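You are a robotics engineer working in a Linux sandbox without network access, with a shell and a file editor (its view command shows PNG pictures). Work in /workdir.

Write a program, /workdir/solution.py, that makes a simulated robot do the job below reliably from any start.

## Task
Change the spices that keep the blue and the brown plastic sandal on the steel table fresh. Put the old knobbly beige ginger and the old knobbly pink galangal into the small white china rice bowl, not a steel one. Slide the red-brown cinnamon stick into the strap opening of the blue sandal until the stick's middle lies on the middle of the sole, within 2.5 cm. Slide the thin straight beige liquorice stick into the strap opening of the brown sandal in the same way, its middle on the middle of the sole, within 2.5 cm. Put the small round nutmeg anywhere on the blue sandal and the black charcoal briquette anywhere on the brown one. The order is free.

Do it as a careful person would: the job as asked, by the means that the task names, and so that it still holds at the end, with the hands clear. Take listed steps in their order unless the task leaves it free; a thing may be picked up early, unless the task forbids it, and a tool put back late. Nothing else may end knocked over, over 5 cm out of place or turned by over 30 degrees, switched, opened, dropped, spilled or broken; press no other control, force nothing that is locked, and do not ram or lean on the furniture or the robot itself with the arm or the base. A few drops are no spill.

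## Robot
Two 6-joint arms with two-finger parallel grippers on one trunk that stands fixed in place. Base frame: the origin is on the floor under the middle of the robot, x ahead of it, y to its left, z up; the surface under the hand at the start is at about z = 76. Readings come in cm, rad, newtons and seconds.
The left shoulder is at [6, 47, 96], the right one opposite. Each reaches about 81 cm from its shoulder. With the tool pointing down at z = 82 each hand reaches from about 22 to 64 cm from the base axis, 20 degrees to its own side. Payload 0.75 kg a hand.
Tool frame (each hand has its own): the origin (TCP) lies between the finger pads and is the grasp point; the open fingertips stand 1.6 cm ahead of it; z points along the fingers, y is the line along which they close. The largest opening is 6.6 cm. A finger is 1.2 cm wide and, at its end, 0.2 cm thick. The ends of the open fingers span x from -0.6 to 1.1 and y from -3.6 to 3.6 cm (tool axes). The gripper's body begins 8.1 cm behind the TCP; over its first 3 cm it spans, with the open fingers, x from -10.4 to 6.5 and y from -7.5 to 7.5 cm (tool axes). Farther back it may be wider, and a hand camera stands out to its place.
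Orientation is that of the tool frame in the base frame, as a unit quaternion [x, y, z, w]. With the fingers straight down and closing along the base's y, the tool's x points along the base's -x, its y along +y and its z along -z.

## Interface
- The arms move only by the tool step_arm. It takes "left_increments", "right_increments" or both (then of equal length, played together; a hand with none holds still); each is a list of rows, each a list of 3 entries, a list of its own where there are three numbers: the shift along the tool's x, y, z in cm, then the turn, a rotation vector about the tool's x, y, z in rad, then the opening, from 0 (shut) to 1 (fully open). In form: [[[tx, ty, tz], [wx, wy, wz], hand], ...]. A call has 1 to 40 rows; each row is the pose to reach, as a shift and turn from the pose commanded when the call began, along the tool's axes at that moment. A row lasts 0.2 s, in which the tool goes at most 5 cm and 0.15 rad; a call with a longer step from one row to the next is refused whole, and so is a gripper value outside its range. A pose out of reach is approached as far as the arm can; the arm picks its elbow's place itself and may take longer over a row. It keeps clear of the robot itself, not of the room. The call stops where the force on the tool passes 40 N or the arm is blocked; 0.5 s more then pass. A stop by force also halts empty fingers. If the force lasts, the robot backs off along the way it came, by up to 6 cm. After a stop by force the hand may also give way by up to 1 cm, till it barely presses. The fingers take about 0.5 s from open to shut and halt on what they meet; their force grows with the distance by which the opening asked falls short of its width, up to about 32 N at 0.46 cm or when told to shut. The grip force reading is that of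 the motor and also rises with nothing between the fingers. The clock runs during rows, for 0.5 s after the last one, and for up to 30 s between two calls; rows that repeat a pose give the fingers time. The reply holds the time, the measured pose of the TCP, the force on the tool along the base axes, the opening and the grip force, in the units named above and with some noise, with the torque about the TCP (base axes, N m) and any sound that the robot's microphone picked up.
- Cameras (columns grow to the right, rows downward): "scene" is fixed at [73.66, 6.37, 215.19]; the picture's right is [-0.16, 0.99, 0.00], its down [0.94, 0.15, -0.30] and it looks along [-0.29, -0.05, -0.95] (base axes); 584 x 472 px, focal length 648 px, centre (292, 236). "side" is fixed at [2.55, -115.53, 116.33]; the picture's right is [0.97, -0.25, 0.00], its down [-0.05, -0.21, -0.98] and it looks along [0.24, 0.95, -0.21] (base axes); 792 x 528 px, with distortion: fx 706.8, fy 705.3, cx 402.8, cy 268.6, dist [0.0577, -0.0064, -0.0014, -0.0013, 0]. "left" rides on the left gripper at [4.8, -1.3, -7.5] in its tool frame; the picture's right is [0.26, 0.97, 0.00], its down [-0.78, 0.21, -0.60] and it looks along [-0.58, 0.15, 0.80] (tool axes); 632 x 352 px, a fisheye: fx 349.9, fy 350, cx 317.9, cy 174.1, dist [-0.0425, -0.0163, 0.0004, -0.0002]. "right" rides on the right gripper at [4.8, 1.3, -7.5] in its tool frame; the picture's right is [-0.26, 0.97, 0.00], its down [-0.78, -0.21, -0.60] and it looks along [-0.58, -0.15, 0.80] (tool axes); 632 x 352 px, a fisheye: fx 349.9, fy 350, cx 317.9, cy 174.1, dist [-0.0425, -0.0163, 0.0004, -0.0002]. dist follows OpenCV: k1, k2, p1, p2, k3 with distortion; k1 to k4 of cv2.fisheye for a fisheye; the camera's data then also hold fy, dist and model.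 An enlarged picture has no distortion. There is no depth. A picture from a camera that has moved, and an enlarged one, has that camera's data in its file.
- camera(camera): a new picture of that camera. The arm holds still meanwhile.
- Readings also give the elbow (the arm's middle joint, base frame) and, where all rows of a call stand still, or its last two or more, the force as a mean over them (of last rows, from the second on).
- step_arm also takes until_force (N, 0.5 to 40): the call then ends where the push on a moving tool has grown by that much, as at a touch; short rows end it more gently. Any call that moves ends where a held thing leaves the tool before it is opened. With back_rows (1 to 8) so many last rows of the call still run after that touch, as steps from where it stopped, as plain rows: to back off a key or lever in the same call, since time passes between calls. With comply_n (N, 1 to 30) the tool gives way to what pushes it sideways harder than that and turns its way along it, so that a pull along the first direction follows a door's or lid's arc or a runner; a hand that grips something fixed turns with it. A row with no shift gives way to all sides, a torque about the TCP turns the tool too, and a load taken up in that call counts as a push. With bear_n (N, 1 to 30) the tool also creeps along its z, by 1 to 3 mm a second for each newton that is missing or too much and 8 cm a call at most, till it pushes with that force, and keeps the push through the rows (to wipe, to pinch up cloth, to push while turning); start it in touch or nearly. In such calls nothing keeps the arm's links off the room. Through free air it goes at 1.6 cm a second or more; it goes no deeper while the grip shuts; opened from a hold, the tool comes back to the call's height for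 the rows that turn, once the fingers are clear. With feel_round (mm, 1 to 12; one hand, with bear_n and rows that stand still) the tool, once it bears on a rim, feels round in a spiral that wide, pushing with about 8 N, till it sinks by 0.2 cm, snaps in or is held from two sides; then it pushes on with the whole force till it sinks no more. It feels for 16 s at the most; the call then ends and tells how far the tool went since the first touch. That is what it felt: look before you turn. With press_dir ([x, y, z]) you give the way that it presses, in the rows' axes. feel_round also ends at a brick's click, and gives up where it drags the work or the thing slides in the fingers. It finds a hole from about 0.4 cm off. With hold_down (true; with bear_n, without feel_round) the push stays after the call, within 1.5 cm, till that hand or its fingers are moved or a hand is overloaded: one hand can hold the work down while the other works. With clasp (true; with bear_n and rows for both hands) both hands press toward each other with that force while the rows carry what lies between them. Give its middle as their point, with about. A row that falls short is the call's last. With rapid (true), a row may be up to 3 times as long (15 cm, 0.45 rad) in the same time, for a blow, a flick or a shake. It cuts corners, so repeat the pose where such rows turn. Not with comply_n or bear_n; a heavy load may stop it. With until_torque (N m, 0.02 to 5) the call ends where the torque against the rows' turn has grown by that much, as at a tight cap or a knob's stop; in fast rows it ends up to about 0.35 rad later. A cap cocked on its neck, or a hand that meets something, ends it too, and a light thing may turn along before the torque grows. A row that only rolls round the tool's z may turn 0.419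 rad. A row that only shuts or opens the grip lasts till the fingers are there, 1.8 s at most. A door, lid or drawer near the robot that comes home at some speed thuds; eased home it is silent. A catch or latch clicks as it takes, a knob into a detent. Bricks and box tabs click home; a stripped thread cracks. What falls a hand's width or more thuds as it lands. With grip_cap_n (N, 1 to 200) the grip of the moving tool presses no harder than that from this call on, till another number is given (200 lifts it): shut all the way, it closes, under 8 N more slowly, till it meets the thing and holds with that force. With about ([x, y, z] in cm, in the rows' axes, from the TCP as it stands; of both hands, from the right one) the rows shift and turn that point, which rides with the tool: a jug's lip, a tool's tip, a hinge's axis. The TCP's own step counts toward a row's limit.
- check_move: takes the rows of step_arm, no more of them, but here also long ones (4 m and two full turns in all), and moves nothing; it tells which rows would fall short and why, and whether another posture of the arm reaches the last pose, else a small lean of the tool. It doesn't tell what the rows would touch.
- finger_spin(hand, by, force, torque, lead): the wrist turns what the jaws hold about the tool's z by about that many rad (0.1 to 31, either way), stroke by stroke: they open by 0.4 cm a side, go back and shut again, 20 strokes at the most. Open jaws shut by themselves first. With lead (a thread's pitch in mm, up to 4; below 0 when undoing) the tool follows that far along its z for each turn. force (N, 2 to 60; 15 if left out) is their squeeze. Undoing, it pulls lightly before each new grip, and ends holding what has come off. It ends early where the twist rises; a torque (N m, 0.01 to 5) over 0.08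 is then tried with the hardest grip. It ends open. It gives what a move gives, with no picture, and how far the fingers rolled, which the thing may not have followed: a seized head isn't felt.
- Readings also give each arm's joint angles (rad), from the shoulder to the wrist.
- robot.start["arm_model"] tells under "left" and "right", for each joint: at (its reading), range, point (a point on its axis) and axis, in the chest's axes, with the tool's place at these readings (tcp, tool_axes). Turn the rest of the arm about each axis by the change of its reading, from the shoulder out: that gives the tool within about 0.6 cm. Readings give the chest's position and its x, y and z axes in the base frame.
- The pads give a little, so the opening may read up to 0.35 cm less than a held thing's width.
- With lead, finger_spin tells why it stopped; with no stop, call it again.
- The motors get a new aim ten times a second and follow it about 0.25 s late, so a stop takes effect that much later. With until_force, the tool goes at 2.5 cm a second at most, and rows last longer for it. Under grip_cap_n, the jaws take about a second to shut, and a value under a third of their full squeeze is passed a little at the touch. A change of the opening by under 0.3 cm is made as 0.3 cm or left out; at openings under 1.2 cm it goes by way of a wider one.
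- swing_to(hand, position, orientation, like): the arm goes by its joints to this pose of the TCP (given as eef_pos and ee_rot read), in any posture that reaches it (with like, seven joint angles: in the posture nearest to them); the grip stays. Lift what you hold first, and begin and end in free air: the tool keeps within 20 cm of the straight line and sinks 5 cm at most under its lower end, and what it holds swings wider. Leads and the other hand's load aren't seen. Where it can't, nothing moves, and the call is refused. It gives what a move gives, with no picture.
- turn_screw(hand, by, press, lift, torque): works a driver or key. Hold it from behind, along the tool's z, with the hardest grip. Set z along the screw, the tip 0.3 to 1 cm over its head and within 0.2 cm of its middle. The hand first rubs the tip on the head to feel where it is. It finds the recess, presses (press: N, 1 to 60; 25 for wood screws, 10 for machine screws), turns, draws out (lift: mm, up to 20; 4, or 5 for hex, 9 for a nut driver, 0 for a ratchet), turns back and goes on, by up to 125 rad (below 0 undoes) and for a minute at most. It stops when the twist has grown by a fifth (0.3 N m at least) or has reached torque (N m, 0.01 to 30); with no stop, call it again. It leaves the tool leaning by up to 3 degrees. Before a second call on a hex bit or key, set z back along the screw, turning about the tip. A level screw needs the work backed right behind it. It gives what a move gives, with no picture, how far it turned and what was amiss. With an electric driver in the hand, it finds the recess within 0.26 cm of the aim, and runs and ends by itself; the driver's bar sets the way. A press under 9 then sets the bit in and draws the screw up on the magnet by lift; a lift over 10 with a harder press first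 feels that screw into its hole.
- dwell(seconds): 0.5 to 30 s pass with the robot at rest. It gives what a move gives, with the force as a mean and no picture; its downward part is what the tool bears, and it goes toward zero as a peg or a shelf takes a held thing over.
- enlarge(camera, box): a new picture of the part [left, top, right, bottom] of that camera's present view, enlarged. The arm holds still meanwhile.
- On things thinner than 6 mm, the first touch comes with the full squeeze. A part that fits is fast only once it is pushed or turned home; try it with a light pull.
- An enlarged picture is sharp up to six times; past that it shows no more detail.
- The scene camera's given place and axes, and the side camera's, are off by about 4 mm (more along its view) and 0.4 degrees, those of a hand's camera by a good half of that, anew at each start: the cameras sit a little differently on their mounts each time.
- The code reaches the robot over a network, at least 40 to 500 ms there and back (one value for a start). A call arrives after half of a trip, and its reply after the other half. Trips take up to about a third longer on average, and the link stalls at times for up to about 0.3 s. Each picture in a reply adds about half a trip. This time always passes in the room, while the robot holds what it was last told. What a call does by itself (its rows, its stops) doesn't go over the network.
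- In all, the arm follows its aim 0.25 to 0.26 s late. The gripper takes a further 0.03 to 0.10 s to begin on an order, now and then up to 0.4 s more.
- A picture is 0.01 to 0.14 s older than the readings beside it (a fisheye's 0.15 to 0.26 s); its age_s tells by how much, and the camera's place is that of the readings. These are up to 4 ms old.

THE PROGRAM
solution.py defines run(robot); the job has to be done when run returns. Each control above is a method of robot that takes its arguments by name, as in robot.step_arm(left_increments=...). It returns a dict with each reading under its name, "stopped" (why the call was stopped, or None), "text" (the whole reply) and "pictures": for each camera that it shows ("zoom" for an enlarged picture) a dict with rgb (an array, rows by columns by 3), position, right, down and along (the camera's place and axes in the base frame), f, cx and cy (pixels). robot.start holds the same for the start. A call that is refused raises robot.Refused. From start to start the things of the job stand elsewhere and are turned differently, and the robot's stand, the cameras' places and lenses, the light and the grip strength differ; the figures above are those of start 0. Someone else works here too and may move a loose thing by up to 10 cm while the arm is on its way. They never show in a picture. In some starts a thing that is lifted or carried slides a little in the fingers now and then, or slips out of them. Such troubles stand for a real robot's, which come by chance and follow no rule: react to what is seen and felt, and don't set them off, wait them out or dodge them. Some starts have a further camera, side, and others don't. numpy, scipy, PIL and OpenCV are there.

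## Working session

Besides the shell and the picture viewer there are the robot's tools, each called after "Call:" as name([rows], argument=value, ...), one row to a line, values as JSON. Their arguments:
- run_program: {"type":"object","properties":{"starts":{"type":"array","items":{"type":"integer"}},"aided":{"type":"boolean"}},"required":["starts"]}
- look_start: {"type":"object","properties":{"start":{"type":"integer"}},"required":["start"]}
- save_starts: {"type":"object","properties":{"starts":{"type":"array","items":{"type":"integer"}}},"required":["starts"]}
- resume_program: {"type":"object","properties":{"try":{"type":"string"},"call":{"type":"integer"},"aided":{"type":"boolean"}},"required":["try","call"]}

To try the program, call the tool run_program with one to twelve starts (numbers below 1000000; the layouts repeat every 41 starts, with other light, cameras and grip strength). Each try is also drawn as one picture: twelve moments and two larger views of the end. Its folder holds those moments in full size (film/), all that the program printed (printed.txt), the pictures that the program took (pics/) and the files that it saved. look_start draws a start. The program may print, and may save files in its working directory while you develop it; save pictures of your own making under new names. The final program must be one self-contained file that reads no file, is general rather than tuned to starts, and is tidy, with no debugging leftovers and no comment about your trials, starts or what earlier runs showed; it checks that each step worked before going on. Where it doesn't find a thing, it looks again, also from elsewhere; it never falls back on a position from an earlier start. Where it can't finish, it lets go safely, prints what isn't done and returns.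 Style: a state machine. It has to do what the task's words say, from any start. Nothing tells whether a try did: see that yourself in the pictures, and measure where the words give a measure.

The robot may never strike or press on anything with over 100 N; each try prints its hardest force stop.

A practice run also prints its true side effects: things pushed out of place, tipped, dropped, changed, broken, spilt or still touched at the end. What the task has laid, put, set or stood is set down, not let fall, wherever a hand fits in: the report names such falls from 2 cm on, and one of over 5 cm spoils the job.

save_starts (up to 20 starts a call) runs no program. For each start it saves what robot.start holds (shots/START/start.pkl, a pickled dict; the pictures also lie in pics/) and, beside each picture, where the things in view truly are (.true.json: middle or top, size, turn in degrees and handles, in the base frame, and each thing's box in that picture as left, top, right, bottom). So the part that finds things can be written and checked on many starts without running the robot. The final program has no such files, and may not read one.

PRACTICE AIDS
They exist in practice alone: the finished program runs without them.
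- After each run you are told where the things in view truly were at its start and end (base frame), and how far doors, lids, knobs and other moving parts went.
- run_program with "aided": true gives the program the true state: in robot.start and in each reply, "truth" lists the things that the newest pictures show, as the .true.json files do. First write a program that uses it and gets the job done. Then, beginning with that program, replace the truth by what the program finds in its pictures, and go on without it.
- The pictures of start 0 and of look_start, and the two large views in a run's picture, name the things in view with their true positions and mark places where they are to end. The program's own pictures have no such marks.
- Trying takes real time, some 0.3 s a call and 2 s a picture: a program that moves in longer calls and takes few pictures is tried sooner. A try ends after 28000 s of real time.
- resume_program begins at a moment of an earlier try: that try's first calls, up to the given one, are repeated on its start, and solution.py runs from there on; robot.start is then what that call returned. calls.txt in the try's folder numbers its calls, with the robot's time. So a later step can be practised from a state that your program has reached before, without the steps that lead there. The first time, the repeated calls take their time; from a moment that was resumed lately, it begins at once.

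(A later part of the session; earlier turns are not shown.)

```bash
cd /workdir; cat src/p6*.py
```

```text
# ------------------------------------------------------------------------------------------------
# Finding things
# ------------------------------------------------------------------------------------------------

def arm_hulls(arm, q, opening, load=None, whole=True):
    """The fingers and their load, or the whole arm, as convex sets of points."""
    pos, rot, elbow, wrist = arm.frames(q)
    parts = [np.column_stack([(arm.FINGER[:, :3] + (0, opening / 2, 0)) * (1, side, 1), arm.FINGER[:, 3]])
             for side in (-1, 1)]
    parts += [] if load is None else [load + (0, 0, 0, 0.5)]
    parts += [arm.body[:14], arm.body[13:15], arm.body[15:]] if whole else []
    hulls = [globes(pos + apply(rot, part[:, :3]), part[:, 3] + (1.2 if whole else 0.2)) for part in parts]
    return hulls + ([globes([wrist, elbow], 5.0), globes([elbow, arm.shoulder], 5.5)] if whole else [])


def border(low, high, inset, height):
    """Points along the edge of a level rectangle."""
    (x0, y0), (x1, y1) = np.add(low[:2], inset), np.subtract(high[:2], inset)
    corners = np.array([(x0, y0, height), (x1, y0, height), (x1, y1, height), (x0, y1, height), (x0, y0, height)])
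    return np.vstack([np.linspace(a, b, 12, endpoint=False) for a, b in zip(corners, corners[1:])]) + TABLE * UP


def find_wheel(view):
    """Where the press's wheel stands: its green rim and both machines' base plates must fit at once."""
    green, blue = np.float32(view.colour(*GREEN)), np.float32(view.colour(*BLUE))
    rim = np.roll(circle(48), 2, 1)
    probes = [(green, *[rim * (WHEEL_RADIUS + d) + WHEEL_HEIGHT * UP for d in (0, 2.2)])]
    for image, parts, at in ((green, PRESS, (0, 0)), (blue, SHAVER, SHAVER_FROM_WHEEL)):
        probes += [(image, *[border(*parts["boxes"][0], sign * d, 1.0) + (*at, 0) for sign in (1, -1)])
                   for d in (0.5, 1.2)]
    shifts = grid((40, -30), (90, 70), 0.6)
    for _ in range(2):
        score = np.mean([view.sample(image, inner, shifts).mean((1, 2)) - view.sample(image, outer, shifts).mean((1, 2))
                         for image, inner, outer in probes], 0)
        wheel = shifts[np.argmax(score)]
        shifts = grid(wheel - 0.8, wheel + 0.8, 0.1)
    return wheel, score.max()


def landmarks(thing):
    if thing.name in SANDALS:
        return np.array([(*thing.to_world(along), SOLE) for along in (-8, 8)])
    return np.array([(thing.x, thing.y, BOWL_RIM) if thing.name == "bowl" else thing.centre])


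def table_area(wheel):
    """Two corners of the part of the table on which the things may lie."""
    return wheel + (0.5 - TABLE_EDGE_FROM_WHEEL, -72), wheel + (26, 24)


def near(view, thing, others, reach=2.5, swing=0.4, pull=0.004):
    """The best match for a thing close to where it is thought to be."""
    return fit(Evidence(view, thing, others), thing, thing.xy - reach, thing.xy + reach, swing, pull=pull)[0]


def stands_still(views, thing, others):
    """Whether these views together show a thing where it was, and clearly better than a little way off."""
    shifts, total = grid((-10, -10), (10, 10), 0.4), 0.0
    side = round(len(shifts) ** 0.5)
    for view in views:
        scores, _ = Evidence(view, thing, others).scores(thing, shifts, 48, 0.4)
        total += ndimage.maximum_filter(scores.reshape(side, side), 5).ravel()
    return total[norm(shifts) < 0.1].max() > total[norm(shifts) > 4].max() + 0.03


def is_plausible(view, thing, others):
    """Whether a small thing in this pose has a sharp outline, as shading has not, and lies inside no other one."""
    def balls(t):
        return t.centre + t.balls()[:, :3] @ turn(2, t.yaw).T, t.balls()[:, 3]

    if thing.name not in GOAL or any(other.name == "bowl" and in_bowl(thing, other) for other in others):
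        return True
    centres, radii = balls(thing)
    collides = any(np.any(norm(centres[:, None] - c) < radii[:, None] + r - 0.9)
                   for c, r in (balls(other) for other in others if other.name in GOAL and other.name != thing.name))
    return not collides and Evidence(view, thing, others).crispness(thing) > 0.2


def grounded(view, match, others):
    """A match, fitted anew if the thing rests on something else there than was assumed."""
    floor = floor_under(match.thing, others)
    if match.thing.name not in GOAL or match.score < 0.1 or abs(floor - match.thing.floor) < 1:
        return match
    return near(view, replace(match.thing, floor=floor), others, 2.0)


def carried_along(thing, before, after):
    """A thing where it should lie now that the bowl or the sandal that bears it may have moved."""
    bearer = bearer_of(thing, before.values())
    if bearer is None or bearer.name not in after:
        return thing
    x, y = after[bearer.name].to_world(*bearer.to_local(thing.xy))
    return replace(thing, x=x, y=y, yaw=thing.yaw + after[bearer.name].yaw - bearer.yaw)


def anywhere(view, name, others, low, high):
    """The best match for a thing in a part of the table."""
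    matches = []
    for fallen in (False, True)[:1 + (name == "charcoal")]:
        guess = Thing(name, *(low + high) / 2, fallen=fallen)
        matches += fit(Evidence(view, guess, others, nearby=False), guess, low, high, np.pi, 3)
    matches = sorted((grounded(view, match, others) for match in matches), key=lambda m: 0.1 * m.thing.fallen - m.score)
    return next((m for m in matches if is_plausible(view, m.thing, others)), replace(matches[0], score=0.0))


class Eyes:
    """Takes the pictures, finds the things in them and ties each hand's camera to the scene camera."""

    # Things are sought in this order, and among those of one group, which look alike, the plainest first.
    GROUPS = (SANDALS[:1], SANDALS[1:], ("bowl",), STICKS + ROOTS, ("charcoal",), ("nutmeg",))
    ORDER = sum(GROUPS, ())
    DOUBT = np.append(np.radians([0.5, 0.6, 0.6, 2.5, 2.5, 2.5]), [1.0, 1.0, 0.4])  # joint offsets, shift
    PLAIN = 0.7  # a score that no other thing reaches by chance

    def __init__(self, robot, hands):
        self.robot, self.hands = robot, hands
        self.wheel, self.machines, self.wheel_hulls = None, [], []
        self.scene_position = np.array(robot.start["pictures"]["scene"]["position"])
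        self.sightings = {name: [] for name in hands}
        self.fields = {name: self.field(hand) for name, hand in hands.items()}

    def picture(self, camera):
        return self.robot.camera(camera=camera)["pictures"][camera]

    def find_machines(self):
        """Tells whether one of the cameras shows where the machines stand."""
        for camera in ("scene", "scene", "left", "right"):
            wheel, score = find_wheel(View(self.picture(camera)))
            if score > 0.15:
                *press, disc = machine_hulls(PRESS, wheel)
                rim = np.roll(circle(24), 2, 1) * WHEEL_RADIUS + (*wheel, WHEEL_HEIGHT)
                self.wheel, self.wheel_hulls = wheel, [disc]
                self.machines = press + machine_hulls(SHAVER, wheel + SHAVER_FROM_WHEEL)
                self.machines += [globes(ends, 1.1) for ends in zip(rim, np.roll(rim, 1, 0))]
                return True
        return False

    def blockers(self, looking=None):
        return self.machines + [hull for hand in self.hands.values() for hull in
                                arm_hulls(hand.arm, hand.q, hand.width, hand.load, hand is not looking)]

    def scene(self, box=None):
        """A view from the scene camera, or an enlarged part of it, without the floor before the table."""
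        picture = self.robot.enlarge(camera="scene", box=box)["pictures"]["zoom"] if box else self.picture("scene")
        view = View(picture, self.blockers(), self.wheel_hulls)
        floor = combinations((-60, self.wheel[0] - TABLE_EDGE_FROM_WHEEL), (-150, 150), [TABLE]).T
        view.valid *= 1 - view.cover([floor])
        return view

    def zoom(self, view, thing):
        """An enlarged view round a thing in a view from the scene camera."""
        size = np.array(view.valid.shape[::-1])
        corner = np.clip(view.pixels(view.local(landmarks(thing).mean(0))) - size / 6, 0, size - size // 3).astype(int)
        return self.scene([*map(int, corner), *map(int, corner + size // 3)])

    def mounted(self, hand, picture):
        """The view of a picture that a hand's camera has just taken."""
        view = View(picture, wheel=self.wheel_hulls)
        pos, rot = hand.nominal.pose(hand.reading)
        view.mount = (view.position - pos) @ rot, rot.T @ view.axes
        self.place_view(view, hand)
        return view

    def place_view(self, view, hand):
        """Puts a hand's view where that hand's corrected joint angles say it is."""
        pos, rot = hand.pose
        view.position, view.axes, view.blockers = pos + rot @ view.mount[0], rot @ view.mount[1], self.blockers(hand)

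    def from_hand(self, hand):
        return self.mounted(hand, self.picture(hand.name))

    def field(self, hand):
        """A view of a hand's camera, and the part of it that is well clear of its edges and the open fingers."""
        view = self.mounted(hand, self.robot.start["pictures"][hand.name])
        free = view.valid * (1 - view.cover(arm_hulls(hand.arm, hand.q, FULL_OPENING, whole=False)))
        return view, cv2.erode(free, np.ones((41, 41)), borderValue=0)

    def would_show(self, hand, q, points, space):
        """How well a hand's camera would show each point (columns) from each set of joint angles (rows)."""
        view, field = self.fields[hand.name]
        pos, rot = hand.arm.pose(q)
        eyes = pos + apply(rot, view.mount[0])
        local = (points - eyes[:, None]) @ rot @ view.mount[1]
        inside = ndimage.map_coordinates(field, np.moveaxis(view.pixels(local)[..., ::-1], -1, 0), order=0)
        return inside * ramp(norm(local), 60, 25) * space.sight_is_free(points, eyes[:, None])

    def would_hide(self, hand, q, points):
        """Whether an arm would hide each point (columns) from the scene camera at each set of joint angles (rows)."""
        centres, radii = hand.arm.balls(q, hand.width, hand.load)
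        rays = points - self.scene_position
        offs = centres[:, radii > 1] - self.scene_position
        squares = (offs ** 2).sum(-1)[..., None] - (offs @ (rays.T / norm(rays))) ** 2
        return np.any(squares < (radii[radii > 1, None] + 2) ** 2, 1)

    def survey(self, known, held=None):
        """All things that the scene camera shows, and those known to lie where it cannot see them."""
        view, found = self.scene(), {}
        known = {name: thing for name, thing in known.items() if name != held}
        for name in filter(known.__contains__, self.ORDER):
            match = near(view, known[name], {**known, **found}.values())
            if match.is_clear and norm(match.thing.xy - known[name].xy) < 1.0:
                found[name] = match.thing
        for group in self.GROUPS:
            sought = [name for name in group if name not in found and name != held]
            if len(sought) > 1:
                sought.sort(key=lambda name: -anywhere(view, name, found.values(), *table_area(self.wheel)).score)
            for name in sought:
                thing = self.find(view, name, name in known and carried_along(known[name], known, found), found)
                if thing:
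                    found[name] = thing
        return found

    def find(self, view, name, before, others):
        """A thing in a view from the scene camera, be it near its last pose or elsewhere, or None.

        A thing that was seen before is taken to be still there as long as its place is hidden."""
        stored, others = before and before.sure and in_bowl(before, others.get("bowl")), others.values()
        close = before and near(view, before, others, swing=np.pi / 2 if name in ROOTS else 0.4)
        if stored and not close.refutes:
            return before
        hidden = stored or (before and before.sure and not close.refutes)
        close = close and self.sharpened(view, grounded(view, close, others), others)
        match = anywhere(view, name, others, *table_area(self.wheel))
        if close and close.score + 0.15 > match.score:
            match = close
        elif hidden and match.score < self.PLAIN:
            return before
        else:
            match = self.sharpened(view, match, others)
        return match.thing if match.found else before if hidden else None

    def sharpened(self, view, match, others):
        """A match from the scene camera, fitted anew to an enlarged picture if it is in doubt."""
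        if match.score < 0.1 or match.is_clear:
            return match
        return near(self.zoom(view, match.thing), match.thing, others, 1.8)

    def seek(self, view, names, things, spot):
        """Those of the named things that a hand's view plainly shows round a spot on the table."""
        low, high = table_area(self.wheel)
        low, high, found = np.maximum(low, spot - 18), np.minimum(high, spot + 18), {}
        for name in filter(names.__contains__, self.ORDER):
            others = [*things.values(), *found.values()]
            match = near(view, anywhere(view, name, others, low, high).thing, others)
            if match.is_clear and is_plausible(view, match.thing, others):
                found[name] = match.thing
        return found

    def observe(self, hand, things, reaches=(2.0,)):
        """Looks for the things with a hand's camera and corrects the hand by where they show.

        Gives the view and the matches."""
        view, earlier = self.from_hand(hand), self.sightings[hand.name]
        for reach in reaches:
            matches, sightings = {}, []
            for name in filter(things.__contains__, self.ORDER):
                thing = things[name]
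                if not view.shows(hull_of(thing)) or in_bowl(thing, things.get("bowl")):
                    continue
                seen = {n: m.thing for n, m in matches.items() if m.found}
                others = ({**things, **seen} if reach < 3 else seen).values()
                matches[name] = match = near(view, thing, others, reach, 0.2, 0.04 / reach ** 2)
                if match.is_clear and match.seen > 0.65:
                    rays = view.local(landmarks(match.thing)) @ view.mount[1].T
                    sightings += [(hand.reading, view.mount[0], ray / norm(ray), mark)
                                  for ray, mark in zip(rays, landmarks(thing))]
            self.sightings[hand.name] = earlier + sightings
            self.adjust(hand)
            self.place_view(view, hand)
        return view, matches

    @staticmethod
    def changes(view, things, matches):
        """The things that a view or a hand's matches show to have left their places."""
        gone = []
        for name, thing in things.items():
            if not in_bowl(thing, things.get("bowl")):
                tests = [near(view, thing, things.values(), 1.5, 0.2)] + ([matches[name]] if name in matches else [])
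                if any(test.refutes for test in tests) and not any(test.is_clear for test in tests):
                    gone.append(name)
        return gone

    def adjust(self, hand):
        """The small joint offsets and the shift of an arm that best explain its sightings, the nearest first."""
        if not self.sightings[hand.name]:
            return
        readings, eyes, rays, marks = map(np.array, zip(*self.sightings[hand.name]))
        weights = (1 + (norm((readings - hand.reading) * JOINT_SWEEP) / 30) ** 2) ** -0.5

        def errors(values):
            pos, rot = hand.corrected_arm(values[:6], values[6:]).pose(readings + values[:6])
            offs = marks - pos - apply(rot, eyes)
            misses = np.cross(offs, apply(rot, rays)) * (weights / (0.2 + 0.004 * norm(offs)))[:, None]
            return np.append(misses / (1 + norm(misses)[:, None] ** 2 / 4) ** 0.25, values / self.DOUBT)

        values = least_squares(errors, np.zeros(9), x_scale=self.DOUBT).x
        hand.correct(values[:6], values[6:])
```

```bash
cd /workdir; cat src/p7*.py
```

```text
# ------------------------------------------------------------------------------------------------
# The state machine
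# ------------------------------------------------------------------------------------------------

class State(enum.Enum):
    START = enum.auto()
    SURVEY = enum.auto()
    CALIBRATE = enum.auto()
    SEARCH = enum.auto()
    CHOOSE = enum.auto()
    MAKE_REACHABLE = enum.auto()
    APPROACH = enum.auto()
    AIM = enum.auto()
    SHOVE = enum.auto()
    GRASP = enum.auto()
    CARRY = enum.auto()
    CHECK_GOAL = enum.auto()
    RELOCATE = enum.auto()
    PLACE = enum.auto()
    CONFIRM = enum.auto()
    PUT_BACK = enum.auto()
    LET_GO = enum.auto()
    WITHDRAW = enum.auto()
    FINISHED = enum.auto()


def in_place(thing, things, tolerance):
    """Whether a thing lies where the task wants it; a stick may be off by the tolerance."""
    goal = things.get(GOAL[thing.name])
    if goal is None:
        return False
    if thing.name in ROOTS:
        return in_bowl(thing, goal)
    if thing.name in STICKS:
        return norm(thing.xy - goal.xy) < tolerance and is_threaded(thing, goal)
    return sole_gap(goal, thing.x, thing.y) < -0.8


class Job:
    """Each state is a method of the same name that does its step, checks it and names the next state."""

    TRIES, DOUBTS, LOOKS, MISHAPS = 8, 4, 5, 30
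    TOLERANCE, AIMED_AT = 2.5, 1.7  # for the sticks: the task's, and that with a margin for the cameras
    HARD = 15.0  # the cost of a carry from which its sandal is rather drawn nearer, and later pushed back
    BEFORE = {"liquorice": ("galangal",), "brown sandal": ("galangal", "liquorice"),
              "charcoal": ("galangal", "liquorice", "brown sandal"),
              "cinnamon": ("ginger",), "blue sandal": ("ginger", "cinnamon"),
              "nutmeg": ("ginger", "cinnamon", "blue sandal")}

    def __init__(self, robot):
        self.hands = {name: Hand(robot, name) for name in ("left", "right")}
        self.eyes = Eyes(robot, self.hands)
        self.things, self.last_known, self.homes = {}, {}, {}
        self.tries, self.doubts, self.failed_grasps, self.stuck = Counter(), Counter(), defaultdict(list), set()
        self.sought, self.looks, self.mishaps, self.calibrated, self.relocations = [], [], 0, False, 0
        self.machines = self.plan = self.name = self.hand = None

    def run(self):
        state = State.START
        while state is not State.FINISHED:
            try:
                state = getattr(self, state.name.lower())()
            except Interrupted as reason:
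                print(f"{state.name.lower()} interrupted: {reason}")
                state = self.after_mishap(state, reason)
        undone = self.undone(self.TOLERANCE)
        print("not done: " + ", ".join(undone) if undone else "all six things are in place")

    def after_mishap(self, state, reason):
        self.mishaps += 1
        if self.mishaps > self.MISHAPS and state in (State.LET_GO, State.WITHDRAW):
            return State.FINISHED
        if state in (State.APPROACH, State.GRASP):
            self.note_failed_grasp()
        if self.hand.load is not None and state is not State.PUT_BACK and not reason.is_slip:
            return State.PUT_BACK
        return State.LET_GO

    # What the states share

    @property
    def thing(self):
        return self.things[self.name]

    def undone(self, tolerance):
        """The sandals that are yet to be pushed back, and the things that are not in place."""
        sandals = [n for n in self.homes if n not in self.things or abs(self.way_home(n)) > 1.6 * tolerance]
        return sandals + [n for n in GOAL if n not in self.things
                          or not in_place(self.things[n], self.things, tolerance)]

    def way_home(self, name):
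        """How far toward its toe a sandal would have to slide to lie where it lay before it was drawn nearer."""
        return self.things[name].to_local(self.homes[name])[0] if name in self.homes else 0.0

    def missing(self):
        return [n for n in Eyes.ORDER if n not in self.things]

    def map_machines(self):
        self.machines = Space(self.eyes.wheel[0] - TABLE_EDGE_FROM_WHEEL)
        self.machines.add_machine(PRESS, self.eyes.wheel)
        self.machines.add_machine(SHAVER, self.eyes.wheel + SHAVER_FROM_WHEEL)
        self.machines.add_machine({"boxes": [PLATFORM]}, (0, 0))

    def space(self, hand, without=None, parked=True, things=None):
        """The free space of a hand, without the thing it is to carry; the other one is parked or stays as it is."""
        space, things = copy.deepcopy(self.machines), things or self.things
        other, = (h for h in self.hands.values() if h is not hand)
        space.add_arm(other.arm, self.park_angles(other) if parked else other.q)
        for name, thing in things.items():
            if (name != without or name in SANDALS) and not in_bowl(thing, things.get("bowl")):
                space.add_thing(thing)
        return space

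    def planner(self, name, hands=None, things=None):
        hands, things = hands or self.hands.values(), things or self.things
        return Planner([h.arm for h in hands], {h.name: self.space(h, name, things=things) for h in hands}, things,
                       self.failed_grasps[name])

    def plan_shove(self, sandal, way):
        later = [self.planner(sandal.name, things=shoved(self.things, sandal, share * way)) for share in (0.5, 1)]
        return self.planner(sandal.name).shove(sandal, way, later)

    def adopt(self, plan):
        """Goes on with a plan; without one, the chosen thing waits till something else has changed."""
        if plan is None:
            self.stuck.add(self.name)
            return State.CHOOSE
        self.plan, self.hand, self.relocations = plan, self.hands[plan.arm.name], 0
        self.tries[self.name] += 1
        return State.APPROACH

    def note_failed_grasp(self):
        if self.plan:
            _, rots = self.plan.grasp.route(self.thing)
            self.failed_grasps[self.name].append((self.hand.name, self.thing.xy, rots[0]))

    @staticmethod
    def park_angles(hand):
        side = -hand.arm.sign
        return hand.arm.solve(np.array([24, 43 * side, 103.0]), turn(2, side * np.radians(60)) @ FINGERS_DOWN)[0]

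    def travel(self, hand, goal, space):
        """Moves through free space, the slower the less room there is.  Tells whether there was a way."""
        opening = hand.opening if hand.load is None else hand.width
        path = Wayfinder(space, hand.arm, opening, hand.load).find(hand.q, goal)
        if path is not None:
            room = ndimage.minimum_filter1d(space.clearance(hand.arm, path, opening, hand.load), 9)
            hand.follow(path, np.clip(0.7 + 0.7 * room, 0.8, 3.5 if hand.load is None else 2.2))
        return path is not None

    def travel_to_best(self, hand, poses, merits, space):
        """Goes to the best of some poses to which there is a way, and gives its number or None."""
        merits = merits - 0.002 * merits.max(initial=0) * norm((poses - hand.q) * JOINT_SWEEP)
        return next((i for i in np.argsort(-merits)[:5] if self.travel(hand, poses[i], space)), None)

    def free_poses(self, hand, space):
        """Joint angles, drawn at random, that hold the hand in free air over the table."""
        (low, high), height = table_area(self.eyes.wheel), travel_height(hand.load)
        x, y, z, yaw, pitch = np.random.default_rng(2).uniform(
            (low[0] - 6 if hand.load is None else low[0] + EDGE_MARGIN, low[1], height, -np.pi, -0.5),
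            (*high, height + (14 if hand.load is None else 2), np.pi, 0.5), (12000, 5)).T
        q, ok = hand.arm.solve(np.column_stack([x, y, z]), turn(2, yaw) @ turn(1, pitch) @ FINGERS_DOWN)
        q = q[ok & (hand.arm.strain(q) < 0.2)]
        return q[space.clearance(hand.arm, q, FULL_OPENING, hand.load) > 3][:500]

    def park(self, hand, parked=True):
        goal = self.park_angles(hand)
        if hand.miss(goal) > 3 and not self.travel(hand, goal, self.space(hand, None, parked)):
            hand.retrace(0)
        hand.trail = [hand.reading]

    def holds(self):
        return 0.45 * self.thing.shape.width < self.hand.width < self.plan.grasp.opening - 0.15

    def descend(self, points, rots, press):
        """Follows a route from its hover to its first pose and presses on by so many cm."""
        hand = self.hand
        close = points[0] + 0.6 * (points[1] - points[0]) / norm(points[1] - points[0])
        path = hand.line(np.vstack([close, points[1:]]), rots)[::-1]
        hand.follow(path, 0.9)
        hand.settle(path[-1])
        hand.touch_down(points[0], rots[0], press)

    def others(self):
        return {name: thing for name, thing in self.things.items() if name != self.name}

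    def replan_place(self, limit=np.inf):
        """Finds a place at the goal for the grasp that the hand has.  Tells whether there is one."""
        planner = self.planner(self.name, [self.hand])
        for wide in (False, True):
            places = places_for(self.thing, self.things, wide)
            cost, place = planner.best_place(self.hand.arm, self.thing, self.plan.grasp, places, limit)
            if cost < limit:
                limit, self.plan = cost, replace(self.plan, place=place, is_stop=False)
        return np.isfinite(limit)

    # The states

    def start(self):
        """Finds the machines and takes both hands out of the scene camera's view."""
        if not self.eyes.find_machines():
            print("the machines on the table are not to be seen, so the arms stay where they are")
            return State.FINISHED
        self.map_machines()
        for hand in self.hands.values():
            self.hand = hand
            hand.align()
            self.park(hand, parked=False)
        self.eyes.find_machines()
        self.map_machines()
        return State.SURVEY

    def survey(self):
        """Finds all things with the scene camera."""
        self.last_known.update(self.things)
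        self.things = self.eyes.survey(self.things)
        if not self.calibrated:
            return State.CALIBRATE
        if self.missing() != self.sought:
            self.sought, self.looks = self.missing(), []
        return State.SEARCH if self.sought and len(self.looks) < self.LOOKS else State.CHOOSE

    def calibrate(self):
        """Shows the things to each hand's camera from two sides, to learn where that hand truly is."""
        self.calibrated = True
        marks = np.vstack([np.zeros((0, 3))] + [landmarks(thing) for thing in self.things.values()])
        for hand in self.hands.values():
            self.hand, space = hand, self.space(hand)
            poses = self.free_poses(hand, space)
            shown = self.eyes.would_show(hand, poses, marks, self.machines)
            worth, fresh = np.ones(len(marks)), np.ones(len(poses))
            for _ in range(2):
                best = self.travel_to_best(hand, poses, fresh * (shown @ worth), space)
                if best is not None:
                    self.eyes.observe(hand, self.things, (4.5, 1.5))
                    worth *= 1 - 0.6 * shown[best]
                    fresh *= np.clip(norm(poses[:, 3:] - poses[best, 3:]), 0.2, 1)
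            self.park(hand)
        return State.SURVEY

    def search(self):
        """Looks for missing things with a hand's camera, first where they were or where the scene camera is blind."""
        missing, spots = self.missing(), grid(*table_area(self.eyes.wheel), 2.5)
        spots = np.column_stack([spots, np.full(len(spots), SOLE + 1)])
        hints = [self.last_known[n] for n in missing if n in self.last_known]
        if set(missing) & set(ROOTS) - set(self.last_known):
            hints += [self.things[s] for s in SANDALS if s in self.things]
        worth = 1.1 - self.machines.sight_is_free(spots, self.eyes.scene_position)
        worth *= self.machines.distance(spots) > 0
        worth *= 1 + sum(10 * np.exp(-norm(spots[:, :2] - hint.xy) ** 2 / 200) for hint in hints)
        worth *= np.prod([1 - 0.9 * shown for shown in self.looks], 0)
        options = []
        for hand in self.hands.values():
            space = self.space(hand)
            poses = self.free_poses(hand, space)
            options.append((hand, space, poses, self.eyes.would_show(hand, poses, spots, self.machines)))
        self.hand, space, poses, shown = max(options, key=lambda option: (option[3] @ worth).max(initial=0))
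        self.looks.append(np.zeros(len(spots)))
        best = self.travel_to_best(self.hand, poses, shown @ worth, space)
        if best is not None:
            self.looks[-1] = shown[best]
            view, _ = self.eyes.observe(self.hand, self.things)
            spot = np.average(spots[:, :2], 0, shown[best] * worth + 1e-9)
            self.things.update(self.eyes.seek(view, missing, self.things, spot))
        return State.WITHDRAW

    def choose(self):
        """Plans the next carry, or the push that takes a sandal back to its place."""
        waiting = [n for n in self.undone(self.AIMED_AT) if n in self.things and GOAL.get(n, n) in self.things
                   and self.tries[n] < self.TRIES and n not in self.stuck]
        ready = [n for n in waiting if not set(self.BEFORE.get(n, ())) & set(waiting)]
        if not ready or self.mishaps > self.MISHAPS:
            return State.FINISHED
        self.name = ready[0]
        if self.name in SANDALS:
            return self.adopt(self.plan_shove(self.thing, self.way_home(self.name)))
        self.plan = self.planner(self.name).plan(self.thing)
        return self.adopt(self.plan) if self.plan and self.plan.cost < self.HARD else State.MAKE_REACHABLE

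    def make_reachable(self):
        """Plans to draw a sandal toward the robot, if that makes a hard carry from it or to it much easier."""
        for sandal in (self.things[n] for n in SANDALS if n in self.things and self.name in self.BEFORE[n]
                       and self.tries[n] < self.TRIES // 2):
            for way in self.way_home(sandal.name) - np.sign(sandal.axis[0]) * np.array([9.5, 7.0, 4.5]):
                shove = abs(way) > 3 and self.plan_shove(sandal, way)
                after = shoved(self.things, sandal, way)
                eased = shove and self.planner(self.name, things=after).plan(after[self.name])
                if eased and (self.plan is None or eased.cost < self.plan.cost - 4):
                    self.name = sandal.name
                    return self.adopt(shove)
        return self.adopt(self.plan)

    def approach(self):
        """Takes the open hand to where it hovers before the grasp."""
        hand = self.hand
        hover = hand.line(*self.plan.grasp.route(self.thing))[-1]
        hand.opening = self.plan.grasp.opening
        if not self.travel(hand, hover, self.space(hand, self.name)):
            self.note_failed_grasp()
            return State.WITHDRAW
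        hand.settle(hover, 0.4)
        return State.AIM

    def aim(self):
        """Finds the thing with the hand's camera and makes sure that nothing has moved meanwhile.

        In doubt the table is surveyed again; where survey after survey bears the thing out, that is trusted."""
        view, matches = self.eyes.observe(self.hand, self.things)
        match = matches[self.name] = near(view, self.thing, self.things.values(), 2.0, pull=0.025)
        unseen = not match.found and self.name not in SANDALS  # of a sandal, only one end shows from so close
        wary = self.doubts[self.name] < self.DOUBTS
        if wary and (unseen or self.eyes.changes(self.eyes.scene(), self.things, matches)):
            if unseen and not match.refutes:
                self.note_failed_grasp()
            self.doubts[self.name] += 1
            self.tries[self.name] -= 1
            return State.WITHDRAW
        self.doubts[self.name] = 0
        if match.found:
            self.things[self.name] = match.thing
        return State.SHOVE if self.name in SANDALS else State.GRASP

    def shove(self):
        """Slides a sandal along its length by pushing on the edge of its strap."""
        hand, sandal, way = self.hand, self.thing, self.plan.way
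        points, rots = self.plan.grasp.route(sandal)
        self.homes.setdefault(self.name, sandal.xy)
        self.descend(points, rots, 0.0)
        end = points[0] + (way + np.sign(way) * self.plan.grasp.gap) * sandal.axis
        hand.follow(hand.line([points[0], end], rots), 0.5, touching=True)
        self.things = shoved(self.things, sandal, way)
        hand.follow(hand.line(*self.plan.grasp.route(self.thing)))
        self.stuck.clear()
        return State.WITHDRAW

    def grasp(self):
        """Goes down round the thing, shuts the fingers and lifts it."""
        hand, thing = self.hand, self.thing
        points, rots = self.plan.grasp.route(thing)
        self.descend(points, rots, 0.75 if self.name in STICKS else 0.0)
        hand.shut(thing.shape.squeeze)
        if not self.holds():
            self.note_failed_grasp()
            hand.open(self.plan.grasp.opening)
            hand.follow(hand.line(points, rots))
            self.things[self.name] = replace(thing, sure=False)
            return State.WITHDRAW
        hand.load, self.plan.picked_at = self.plan.grasp.load(thing), len(hand.trail) - 1
        if self.plan.is_nudge:
            hand.follow(hand.line([points[0], points[0] + 0.8 * UP], rots))
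            return State.PLACE
        hand.follow(hand.line(points, rots), 0.8)
        return State.CARRY if self.holds() else State.LET_GO

    def carry(self):
        """Takes the thing to where the hand hovers before setting it down."""
        hand = self.hand
        hover = hand.line(*self.plan.place.route(self.thing, self.plan.grasp))[-1]
        if not self.travel(hand, hover, self.space(hand, self.name)):
            self.note_failed_grasp()
            return State.PUT_BACK
        hand.settle(hover, 0.4)
        return State.CHECK_GOAL if self.holds() else State.LET_GO

    def check_goal(self):
        """Makes sure that nothing has moved meanwhile, and fits the place to the goal as the hand sees it."""
        others, goal = self.others(), self.things[GOAL[self.name]]
        (view, matches), scene = self.eyes.observe(self.hand, others), self.eyes.scene()
        if not self.relocations and (self.eyes.changes(scene, others, matches) or not (
                self.plan.is_stop or stands_still([view, scene], goal, others.values()))):
            return State.RELOCATE
        match = near(view, goal, others.values(), 1.5, 0.15, pull=0.06)
        if match.quality > 0.55 and not self.plan.is_stop:
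            self.plan.place, self.things[goal.name] = self.plan.place.moved(goal, match.thing), match.thing
        return State.PLACE

    def relocate(self):
        """Holds the thing aside, surveys the table again and finds a new place for it."""
        hand, space = self.hand, self.space(self.hand, self.name)
        self.relocations += 1
        spots = grid(self.plan.place.pos[:2] - 12, self.plan.place.pos[:2] + 12, 4)
        poses = self.free_poses(hand, space)
        hidden = self.eyes.would_hide(hand, poses, np.column_stack([spots, np.full(len(spots), SOLE)]))
        self.travel_to_best(hand, poses, 1 - hidden.mean(1), space)
        self.last_known.update(self.things)
        self.things = {**self.eyes.survey(self.things, held=self.name), self.name: self.thing}
        if GOAL[self.name] not in self.things:
            return State.PUT_BACK
        if not self.replan_place():
            planner = self.planner(self.name, [hand])
            cost, stop = planner.best_place(hand.arm, self.thing, self.plan.grasp, planner.stops(self.thing))
            if not np.isfinite(cost):
                return State.PUT_BACK
            self.plan = replace(self.plan, place=stop, is_stop=True)
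        return State.CARRY

    def place(self):
        """Sets the thing down, or slides it in, lets go and leaves."""
        hand, thing, place = self.hand, self.thing, self.plan.place
        points, rots = place.route(thing, self.plan.grasp)
        steps = 2 if self.plan.is_nudge else len(points)
        self.descend(points[:steps], rots[:steps], 0.0 if self.name in ROOTS and not self.plan.is_stop else 0.75)
        hand.open(max(release_opening(thing), hand.width + 1.2))
        hand.load = None
        self.things[self.name] = place.expected(thing, self.others().values())
        hand.follow(hand.line(points, rots), 0.8)
        return State.CONFIRM

    def confirm(self):
        """Looks with the hand's camera whether the thing lies where it was set down."""
        match = near(self.eyes.from_hand(self.hand), self.thing, self.things.values(), 2.5, np.pi / 2)
        if match.is_clear:
            self.things[self.name] = match.thing
        self.stuck.clear()
        return State.WITHDRAW

    def put_back(self):
        """Takes the thing back, the way it came, to where it was picked up."""
        self.hand.retrace(self.plan.picked_at)
        return State.LET_GO

    def let_go(self):
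        """Opens the hand after a step that failed; what it held has to be found anew."""
        hand = self.hand
        if hand.load is not None:
            x, y, _ = hand.pose[0]
            self.things[self.name], hand.load = replace(self.thing, x=x, y=y, sure=False), None
        hand.open(max(hand.width + 1.5, 3.0) if hand.opening == 0 else hand.opening)
        return State.WITHDRAW

    def withdraw(self):
        """Takes the hand out of the scene camera's view."""
        self.park(self.hand)
        self.hand.align()
        return State.SURVEY


def run(robot):
    Job(robot).run()
```

```bash
cd /workdir; python3 - <<'E'
import cv2,numpy as np
P='runs/020_start33/pics/'
ims=[]
for n in ['007_scene','011_left','013_left','018_right','020_right','026_left','033_right','040_left','047_left','054_right','062_left','072_left']:
    im=cv2.imread(P+n+'.png'); im=cv2.resize(im,(632,352)) if 'scene' not in n else cv2.resize(im[100:425],(632,352))
    cv2.putText(im,n,(5,20),0,.7,(0,0,255),2); ims.append(im)
cv2.imwrite('view/a.png',cv2.resize(np.vstack([np.hstack(ims[i:i+3]) for i in range(0,12,3)]),None,fx=.8,fy=.8,interpolation=cv2.INTER_AREA))
E
```

```text
(no output)
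```

View /workdir/view/a.png

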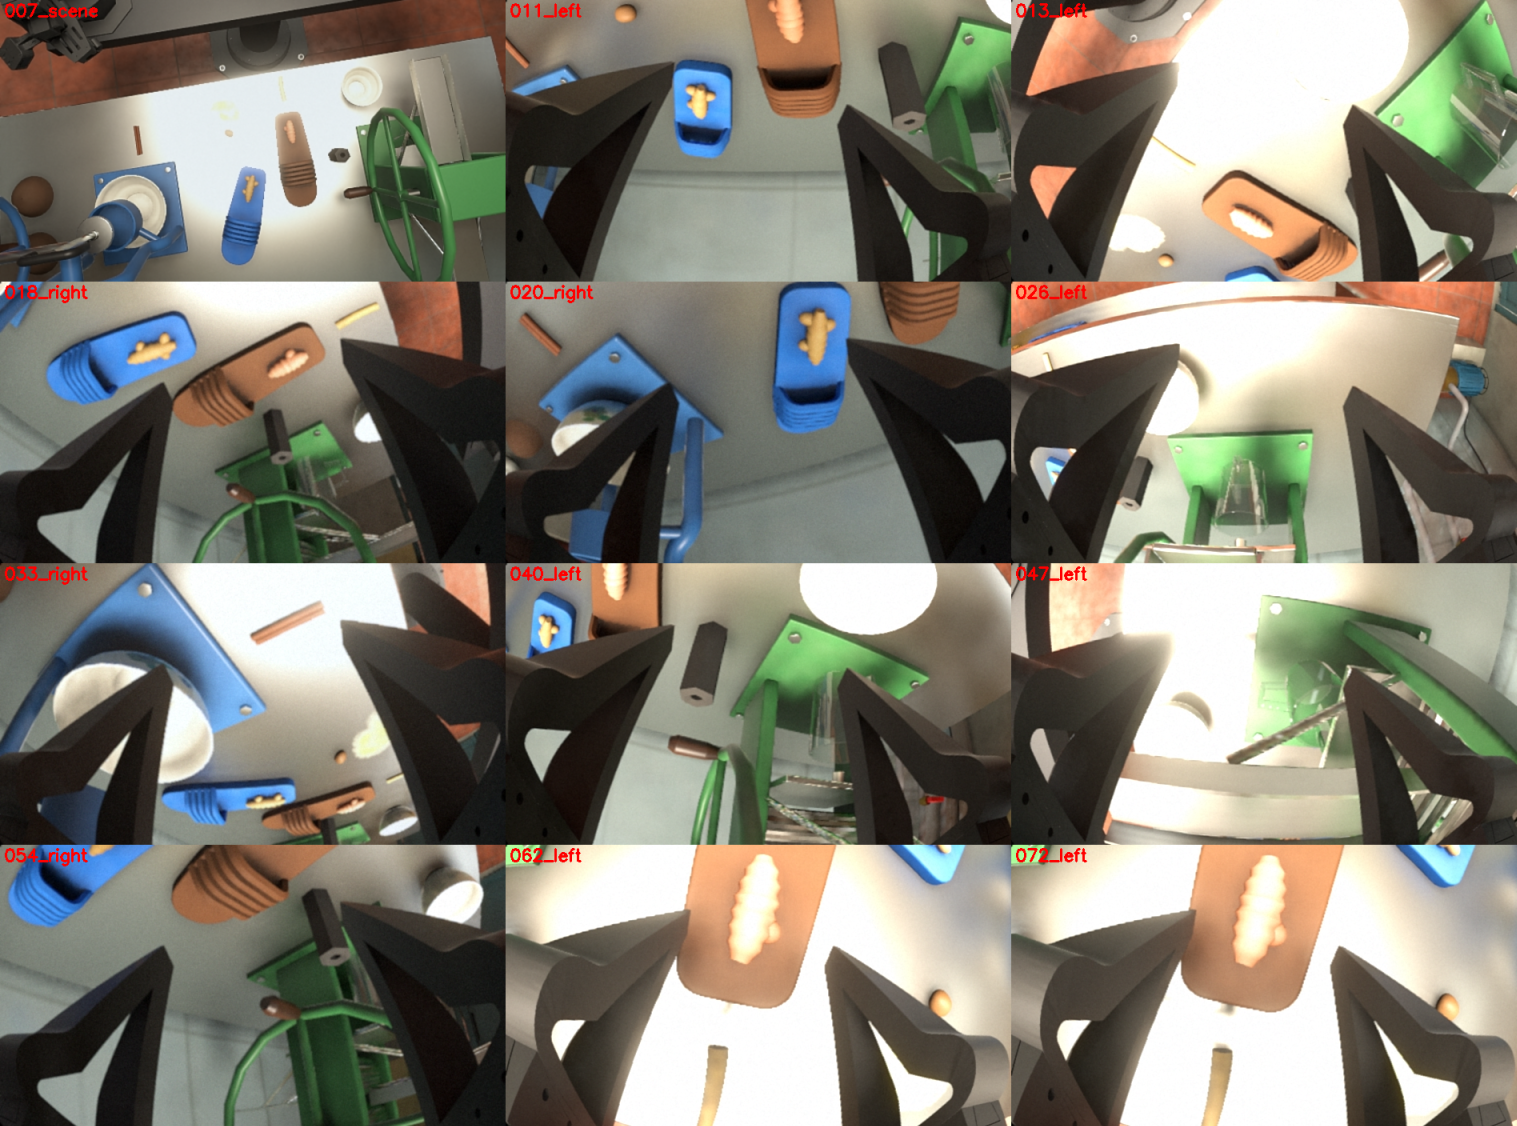

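```bash
cd /workdir; python3 - <<'E'
import cv2,numpy as np
P='runs/020_start33/pics/'
a=cv2.imread(P+'007_scene.png'); b=cv2.imread(P+'301_scene.png'); z=cv2.imread(P+'302_zoom.png'); z2=cv2.imread(P+'250_zoom.png')
f=lambda im:cv2.resize(im[140:340,190:440],None,fx=3,fy=3,interpolation=cv2.INTER_NEAREST)
top=np.hstack([f(a),f(b)]); print(z.shape)
bot=np.hstack([cv2.resize(z,(750,600)),cv2.resize(z2,(750,600))])
cv2.imwrite('view/a.png',np.vstack([top,bot]))
np.set_printoptions(linewidth=200)
print(a[195:205,320:334,::-1].transpose(2,0,1))
print(a[248:260,258:272,::-1].transpose(2,0,1))
E
cat dev/rp.py; cat dev/data.py | head -80; ls dev shots | head -120 | tr '\n' ' '
```

```text
(472, 584, 3)
[[[229 232 222 231 231 228 212 232 231 230 228 228 229 229]
  [230 231 221 230 232 229 217 232 230 229 229 229 229 229]
  [231 232 217 231 233 230 221 231 230 229 230 229 228 229]
  [229 231 214 229 232 229 221 230 230 230 230 229 228 230]
  [228 231 232 227 232 230 222 230 230 229 230 228 227 228]
  [229 229 231 224 231 230 225 233 232 230 230 230 229 228]
  [229 230 232 222 230 230 227 232 232 231 230 230 229 227]
  [231 231 232 221 229 231 228 223 232 230 229 228 228 229]
  [230 232 232 219 227 232 230 225 231 230 229 228 229 229]
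  [228 230 231 218 226 231 230 226 231 231 229 229 229 229]]

 [[236 236 224 233 235 229 212 235 237 238 236 236 237 236]
  [237 235 223 232 236 231 219 235 237 236 237 237 237 236]
  [237 235 218 233 237 233 224 235 237 236 237 236 236 237]
  [236 235 216 231 236 233 224 235 237 237 237 236 235 237]
  [234 236 235 230 235 233 226 236 237 237 237 235 235 236]
  [235 235 236 228 234 234 229 238 239 237 237 237 237 236]
  [236 236 236 226 233 235 230 236 239 238 236 237 237 235]
  [238 238 236 223 231 235 232 227 237 237 237 235 236 237]
  [237 237 236 221 230 236 234 229 237 238 237 235 236 237]
  [235 236 235 220 230 236 234 230 237 238 237 237 236 237]]

 [[234 225 200 201 202 197 187 224 235 239 238 238 239 239]
  [234 223 198 201 203 199 192 223 235 238 239 238 239 239]
  [235 225 196 202 205 202 198 223 234 238 240 239 238 240]
  [236 227 196 203 204 202 200 224 235 239 241 239 238 240]
  [236 233 220 204 205 202 201 224 235 239 240 239 238 239]
  [238 233 224 204 203 203 204 225 235 238 240 240 240 238]
  [239 235 225 202 202 203 204 221 233 238 239 239 239 238]
  [240 236 225 199 200 203 203 207 229 237 239 237 238 239]
  [239 236 225 198 199 202 203 205 226 237 239 238 239 239]
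  [238 236 227 201 201 203 204 206 225 236 239 239 239 240]]]
[[[230 229 229 232 233 233 231 231 230 230 230 229 230 230]
  [231 231 233 233 235 235 234 233 234 234 232 231 230 230]
  [230 234 232 206 209 211 210 210 235 235 235 232 231 229]
  [231 233 209 214 219 219 218 216 216 215 234 234 232 230]
  [230 234 212 219 224 225 226 224 221 218 214 234 232 229]
  [232 235 210 218 223 226 227 228 227 224 216 235 232 230]
  [232 234 207 211 219 221 223 224 225 223 218 237 233 230]
  [231 234 232 207 209 215 218 218 217 217 214 236 234 230]
  [230 231 235 232 201 207 209 211 212 209 210 234 232 229]
  [231 231 232 234 234 235 201 201 202 205 234 233 230 229]
  [232 230 230 230 232 235 234 235 234 233 235 232 230 229]
  [231 229 229 229 230 232 233 233 232 230 231 232 230 229]]

 [[238 237 236 237 239 238 237 237 236 238 237 236 237 237]
  [237 238 237 233 233 234 234 235 237 239 238 238 237 237]
  [236 238 231 199 199 200 200 203 232 236 239 238 238 237]
  [237 233 202 200 203 204 203 203 205 208 233 238 239 238]
  [237 233 201 202 206 208 209 207 205 206 209 235 238 237]
  [237 235 201 200 205 208 210 211 211 210 208 234 237 237]
  [238 234 200 197 202 204 207 208 209 209 209 236 238 237]
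  [237 237 230 198 195 198 201 202 201 203 205 235 238 237]
  [237 237 237 230 193 195 195 197 198 198 204 235 239 236]
  [238 238 237 238 234 231 194 193 195 201 233 238 237 236]
  [239 237 237 237 238 238 235 235 235 235 239 238 236 236]
  [238 236 237 237 237 238 239 239 238 237 239 239 237 237]]

 [[240 239 237 238 239 237 236 237 237 239 239 239 240 241]
  [240 239 235 228 226 225 225 228 234 238 239 240 240 240]
  [238 235 221 183 180 180 181 187 220 229 236 238 239 239]
  [238 228 186 176 176 176 175 176 183 192 224 235 240 239]
  [236 225 182 175 175 177 178 177 178 182 193 229 238 239]
  [237 226 181 173 174 177 180 180 180 182 188 226 237 239]
  [238 229 184 173 173 174 176 177 178 181 190 228 237 239]
  [239 235 221 180 171 170 172 172 172 177 188 228 238 239]
  [239 237 234 220 177 174 170 170 172 176 190 230 238 238]
  [240 239 238 235 228 220 179 175 177 186 225 235 238 239]
  [241 239 239 238 237 235 229 228 228 230 237 239 238 240]
  [241 239 239 239 239 239 239 239 237 237 239 241 239 240]]]
"""Replays a recorded run's pictures through Eyes."""
exec(open('/workdir/dev/vt.py').read())
class Stub:
    def __init__(s,L): s.start=L[0]; s.pic=None
    def camera(s,camera): return {'pictures':{camera:data.rgb(s.pic)}}
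    def enlarge(s,camera,box):
        p=data.rgb(s.pic); k=p['rgb'].shape[1]/(box[2]-box[0])
        return {'pictures':{'zoom':dict(p,rgb=cv2.resize(p['rgb'][box[1]:box[3],box[0]:box[2]],None,fx=k,fy=k),f=p['f']*k,cx=(p['cx']-box[0])*k,cy=(p['cy']-box[1])*k)}}
def replay(folder):
    L=data.run_log(folder); rob=Stub(L); hands={n:Hand(rob,n) for n in('left','right')}; eyes=Eyes(rob,hands); T={}; take(T,L[0]['truth'])
    rob.pic=L[0]['pictures']['scene']; eyes.find_machines()
    for d in L[1:]:
        if 'left_joint angles' in d:
            for h in hands.values(): h.read(d)
        if d.get('truth'): take(T,d['truth'])
        if d['call']=='camera':
            rob.pic=d['pictures'][d['args']['camera']]
            yield d,eyes,hands,T
RUNS=sorted(glob.glob('/workdir/runs/00[568]_start*'))
"""Pictures of recorded runs with their truth."""
import pickle,glob,os,cv2,numpy as np,json
def run_log(folder):
    L=pickle.load(open(folder+'/log.pkl','rb'))
    files=[f for f in sorted(glob.glob(folder+'/pics/*.png'),key=lambda f:int(os.path.basename(f).split('_')[0])) if not os.path.basename(f).startswith('000')]
    k=0
    for d in L:
        for c,p in d['pictures'].items():
            if d['call']=='start': p['file']=f'{folder}/pics/000_{c}.png'
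            elif k<len(files): p['file']=files[k]; k+=1; assert p['file'].endswith(c+'.png'),(p['file'],c)
    return L
def rgb(p): return dict(p,rgb=np.ascontiguousarray(cv2.imread(p['file'])[:,:,::-1]))
dev: a2.py build.sh cmp.sh col.py data.py e1.py e2.py e3.py ex.py explib.py fake.py faults.py geo.py hard.py inhand.py lg.py lim.py m.py mont.py ov.py ov2.py ph.py pv.py rp.py rv.py shim.py sm.py st.py sub.py sv.py tp.py truth_eyes.py vr.py vt.py  shots: 0 1 10 11 12 13 14 15 16 17 18 19 2 20 21 22 23 24 25 26 27 28 29 3 30 4 5 6 7 8 9 
```

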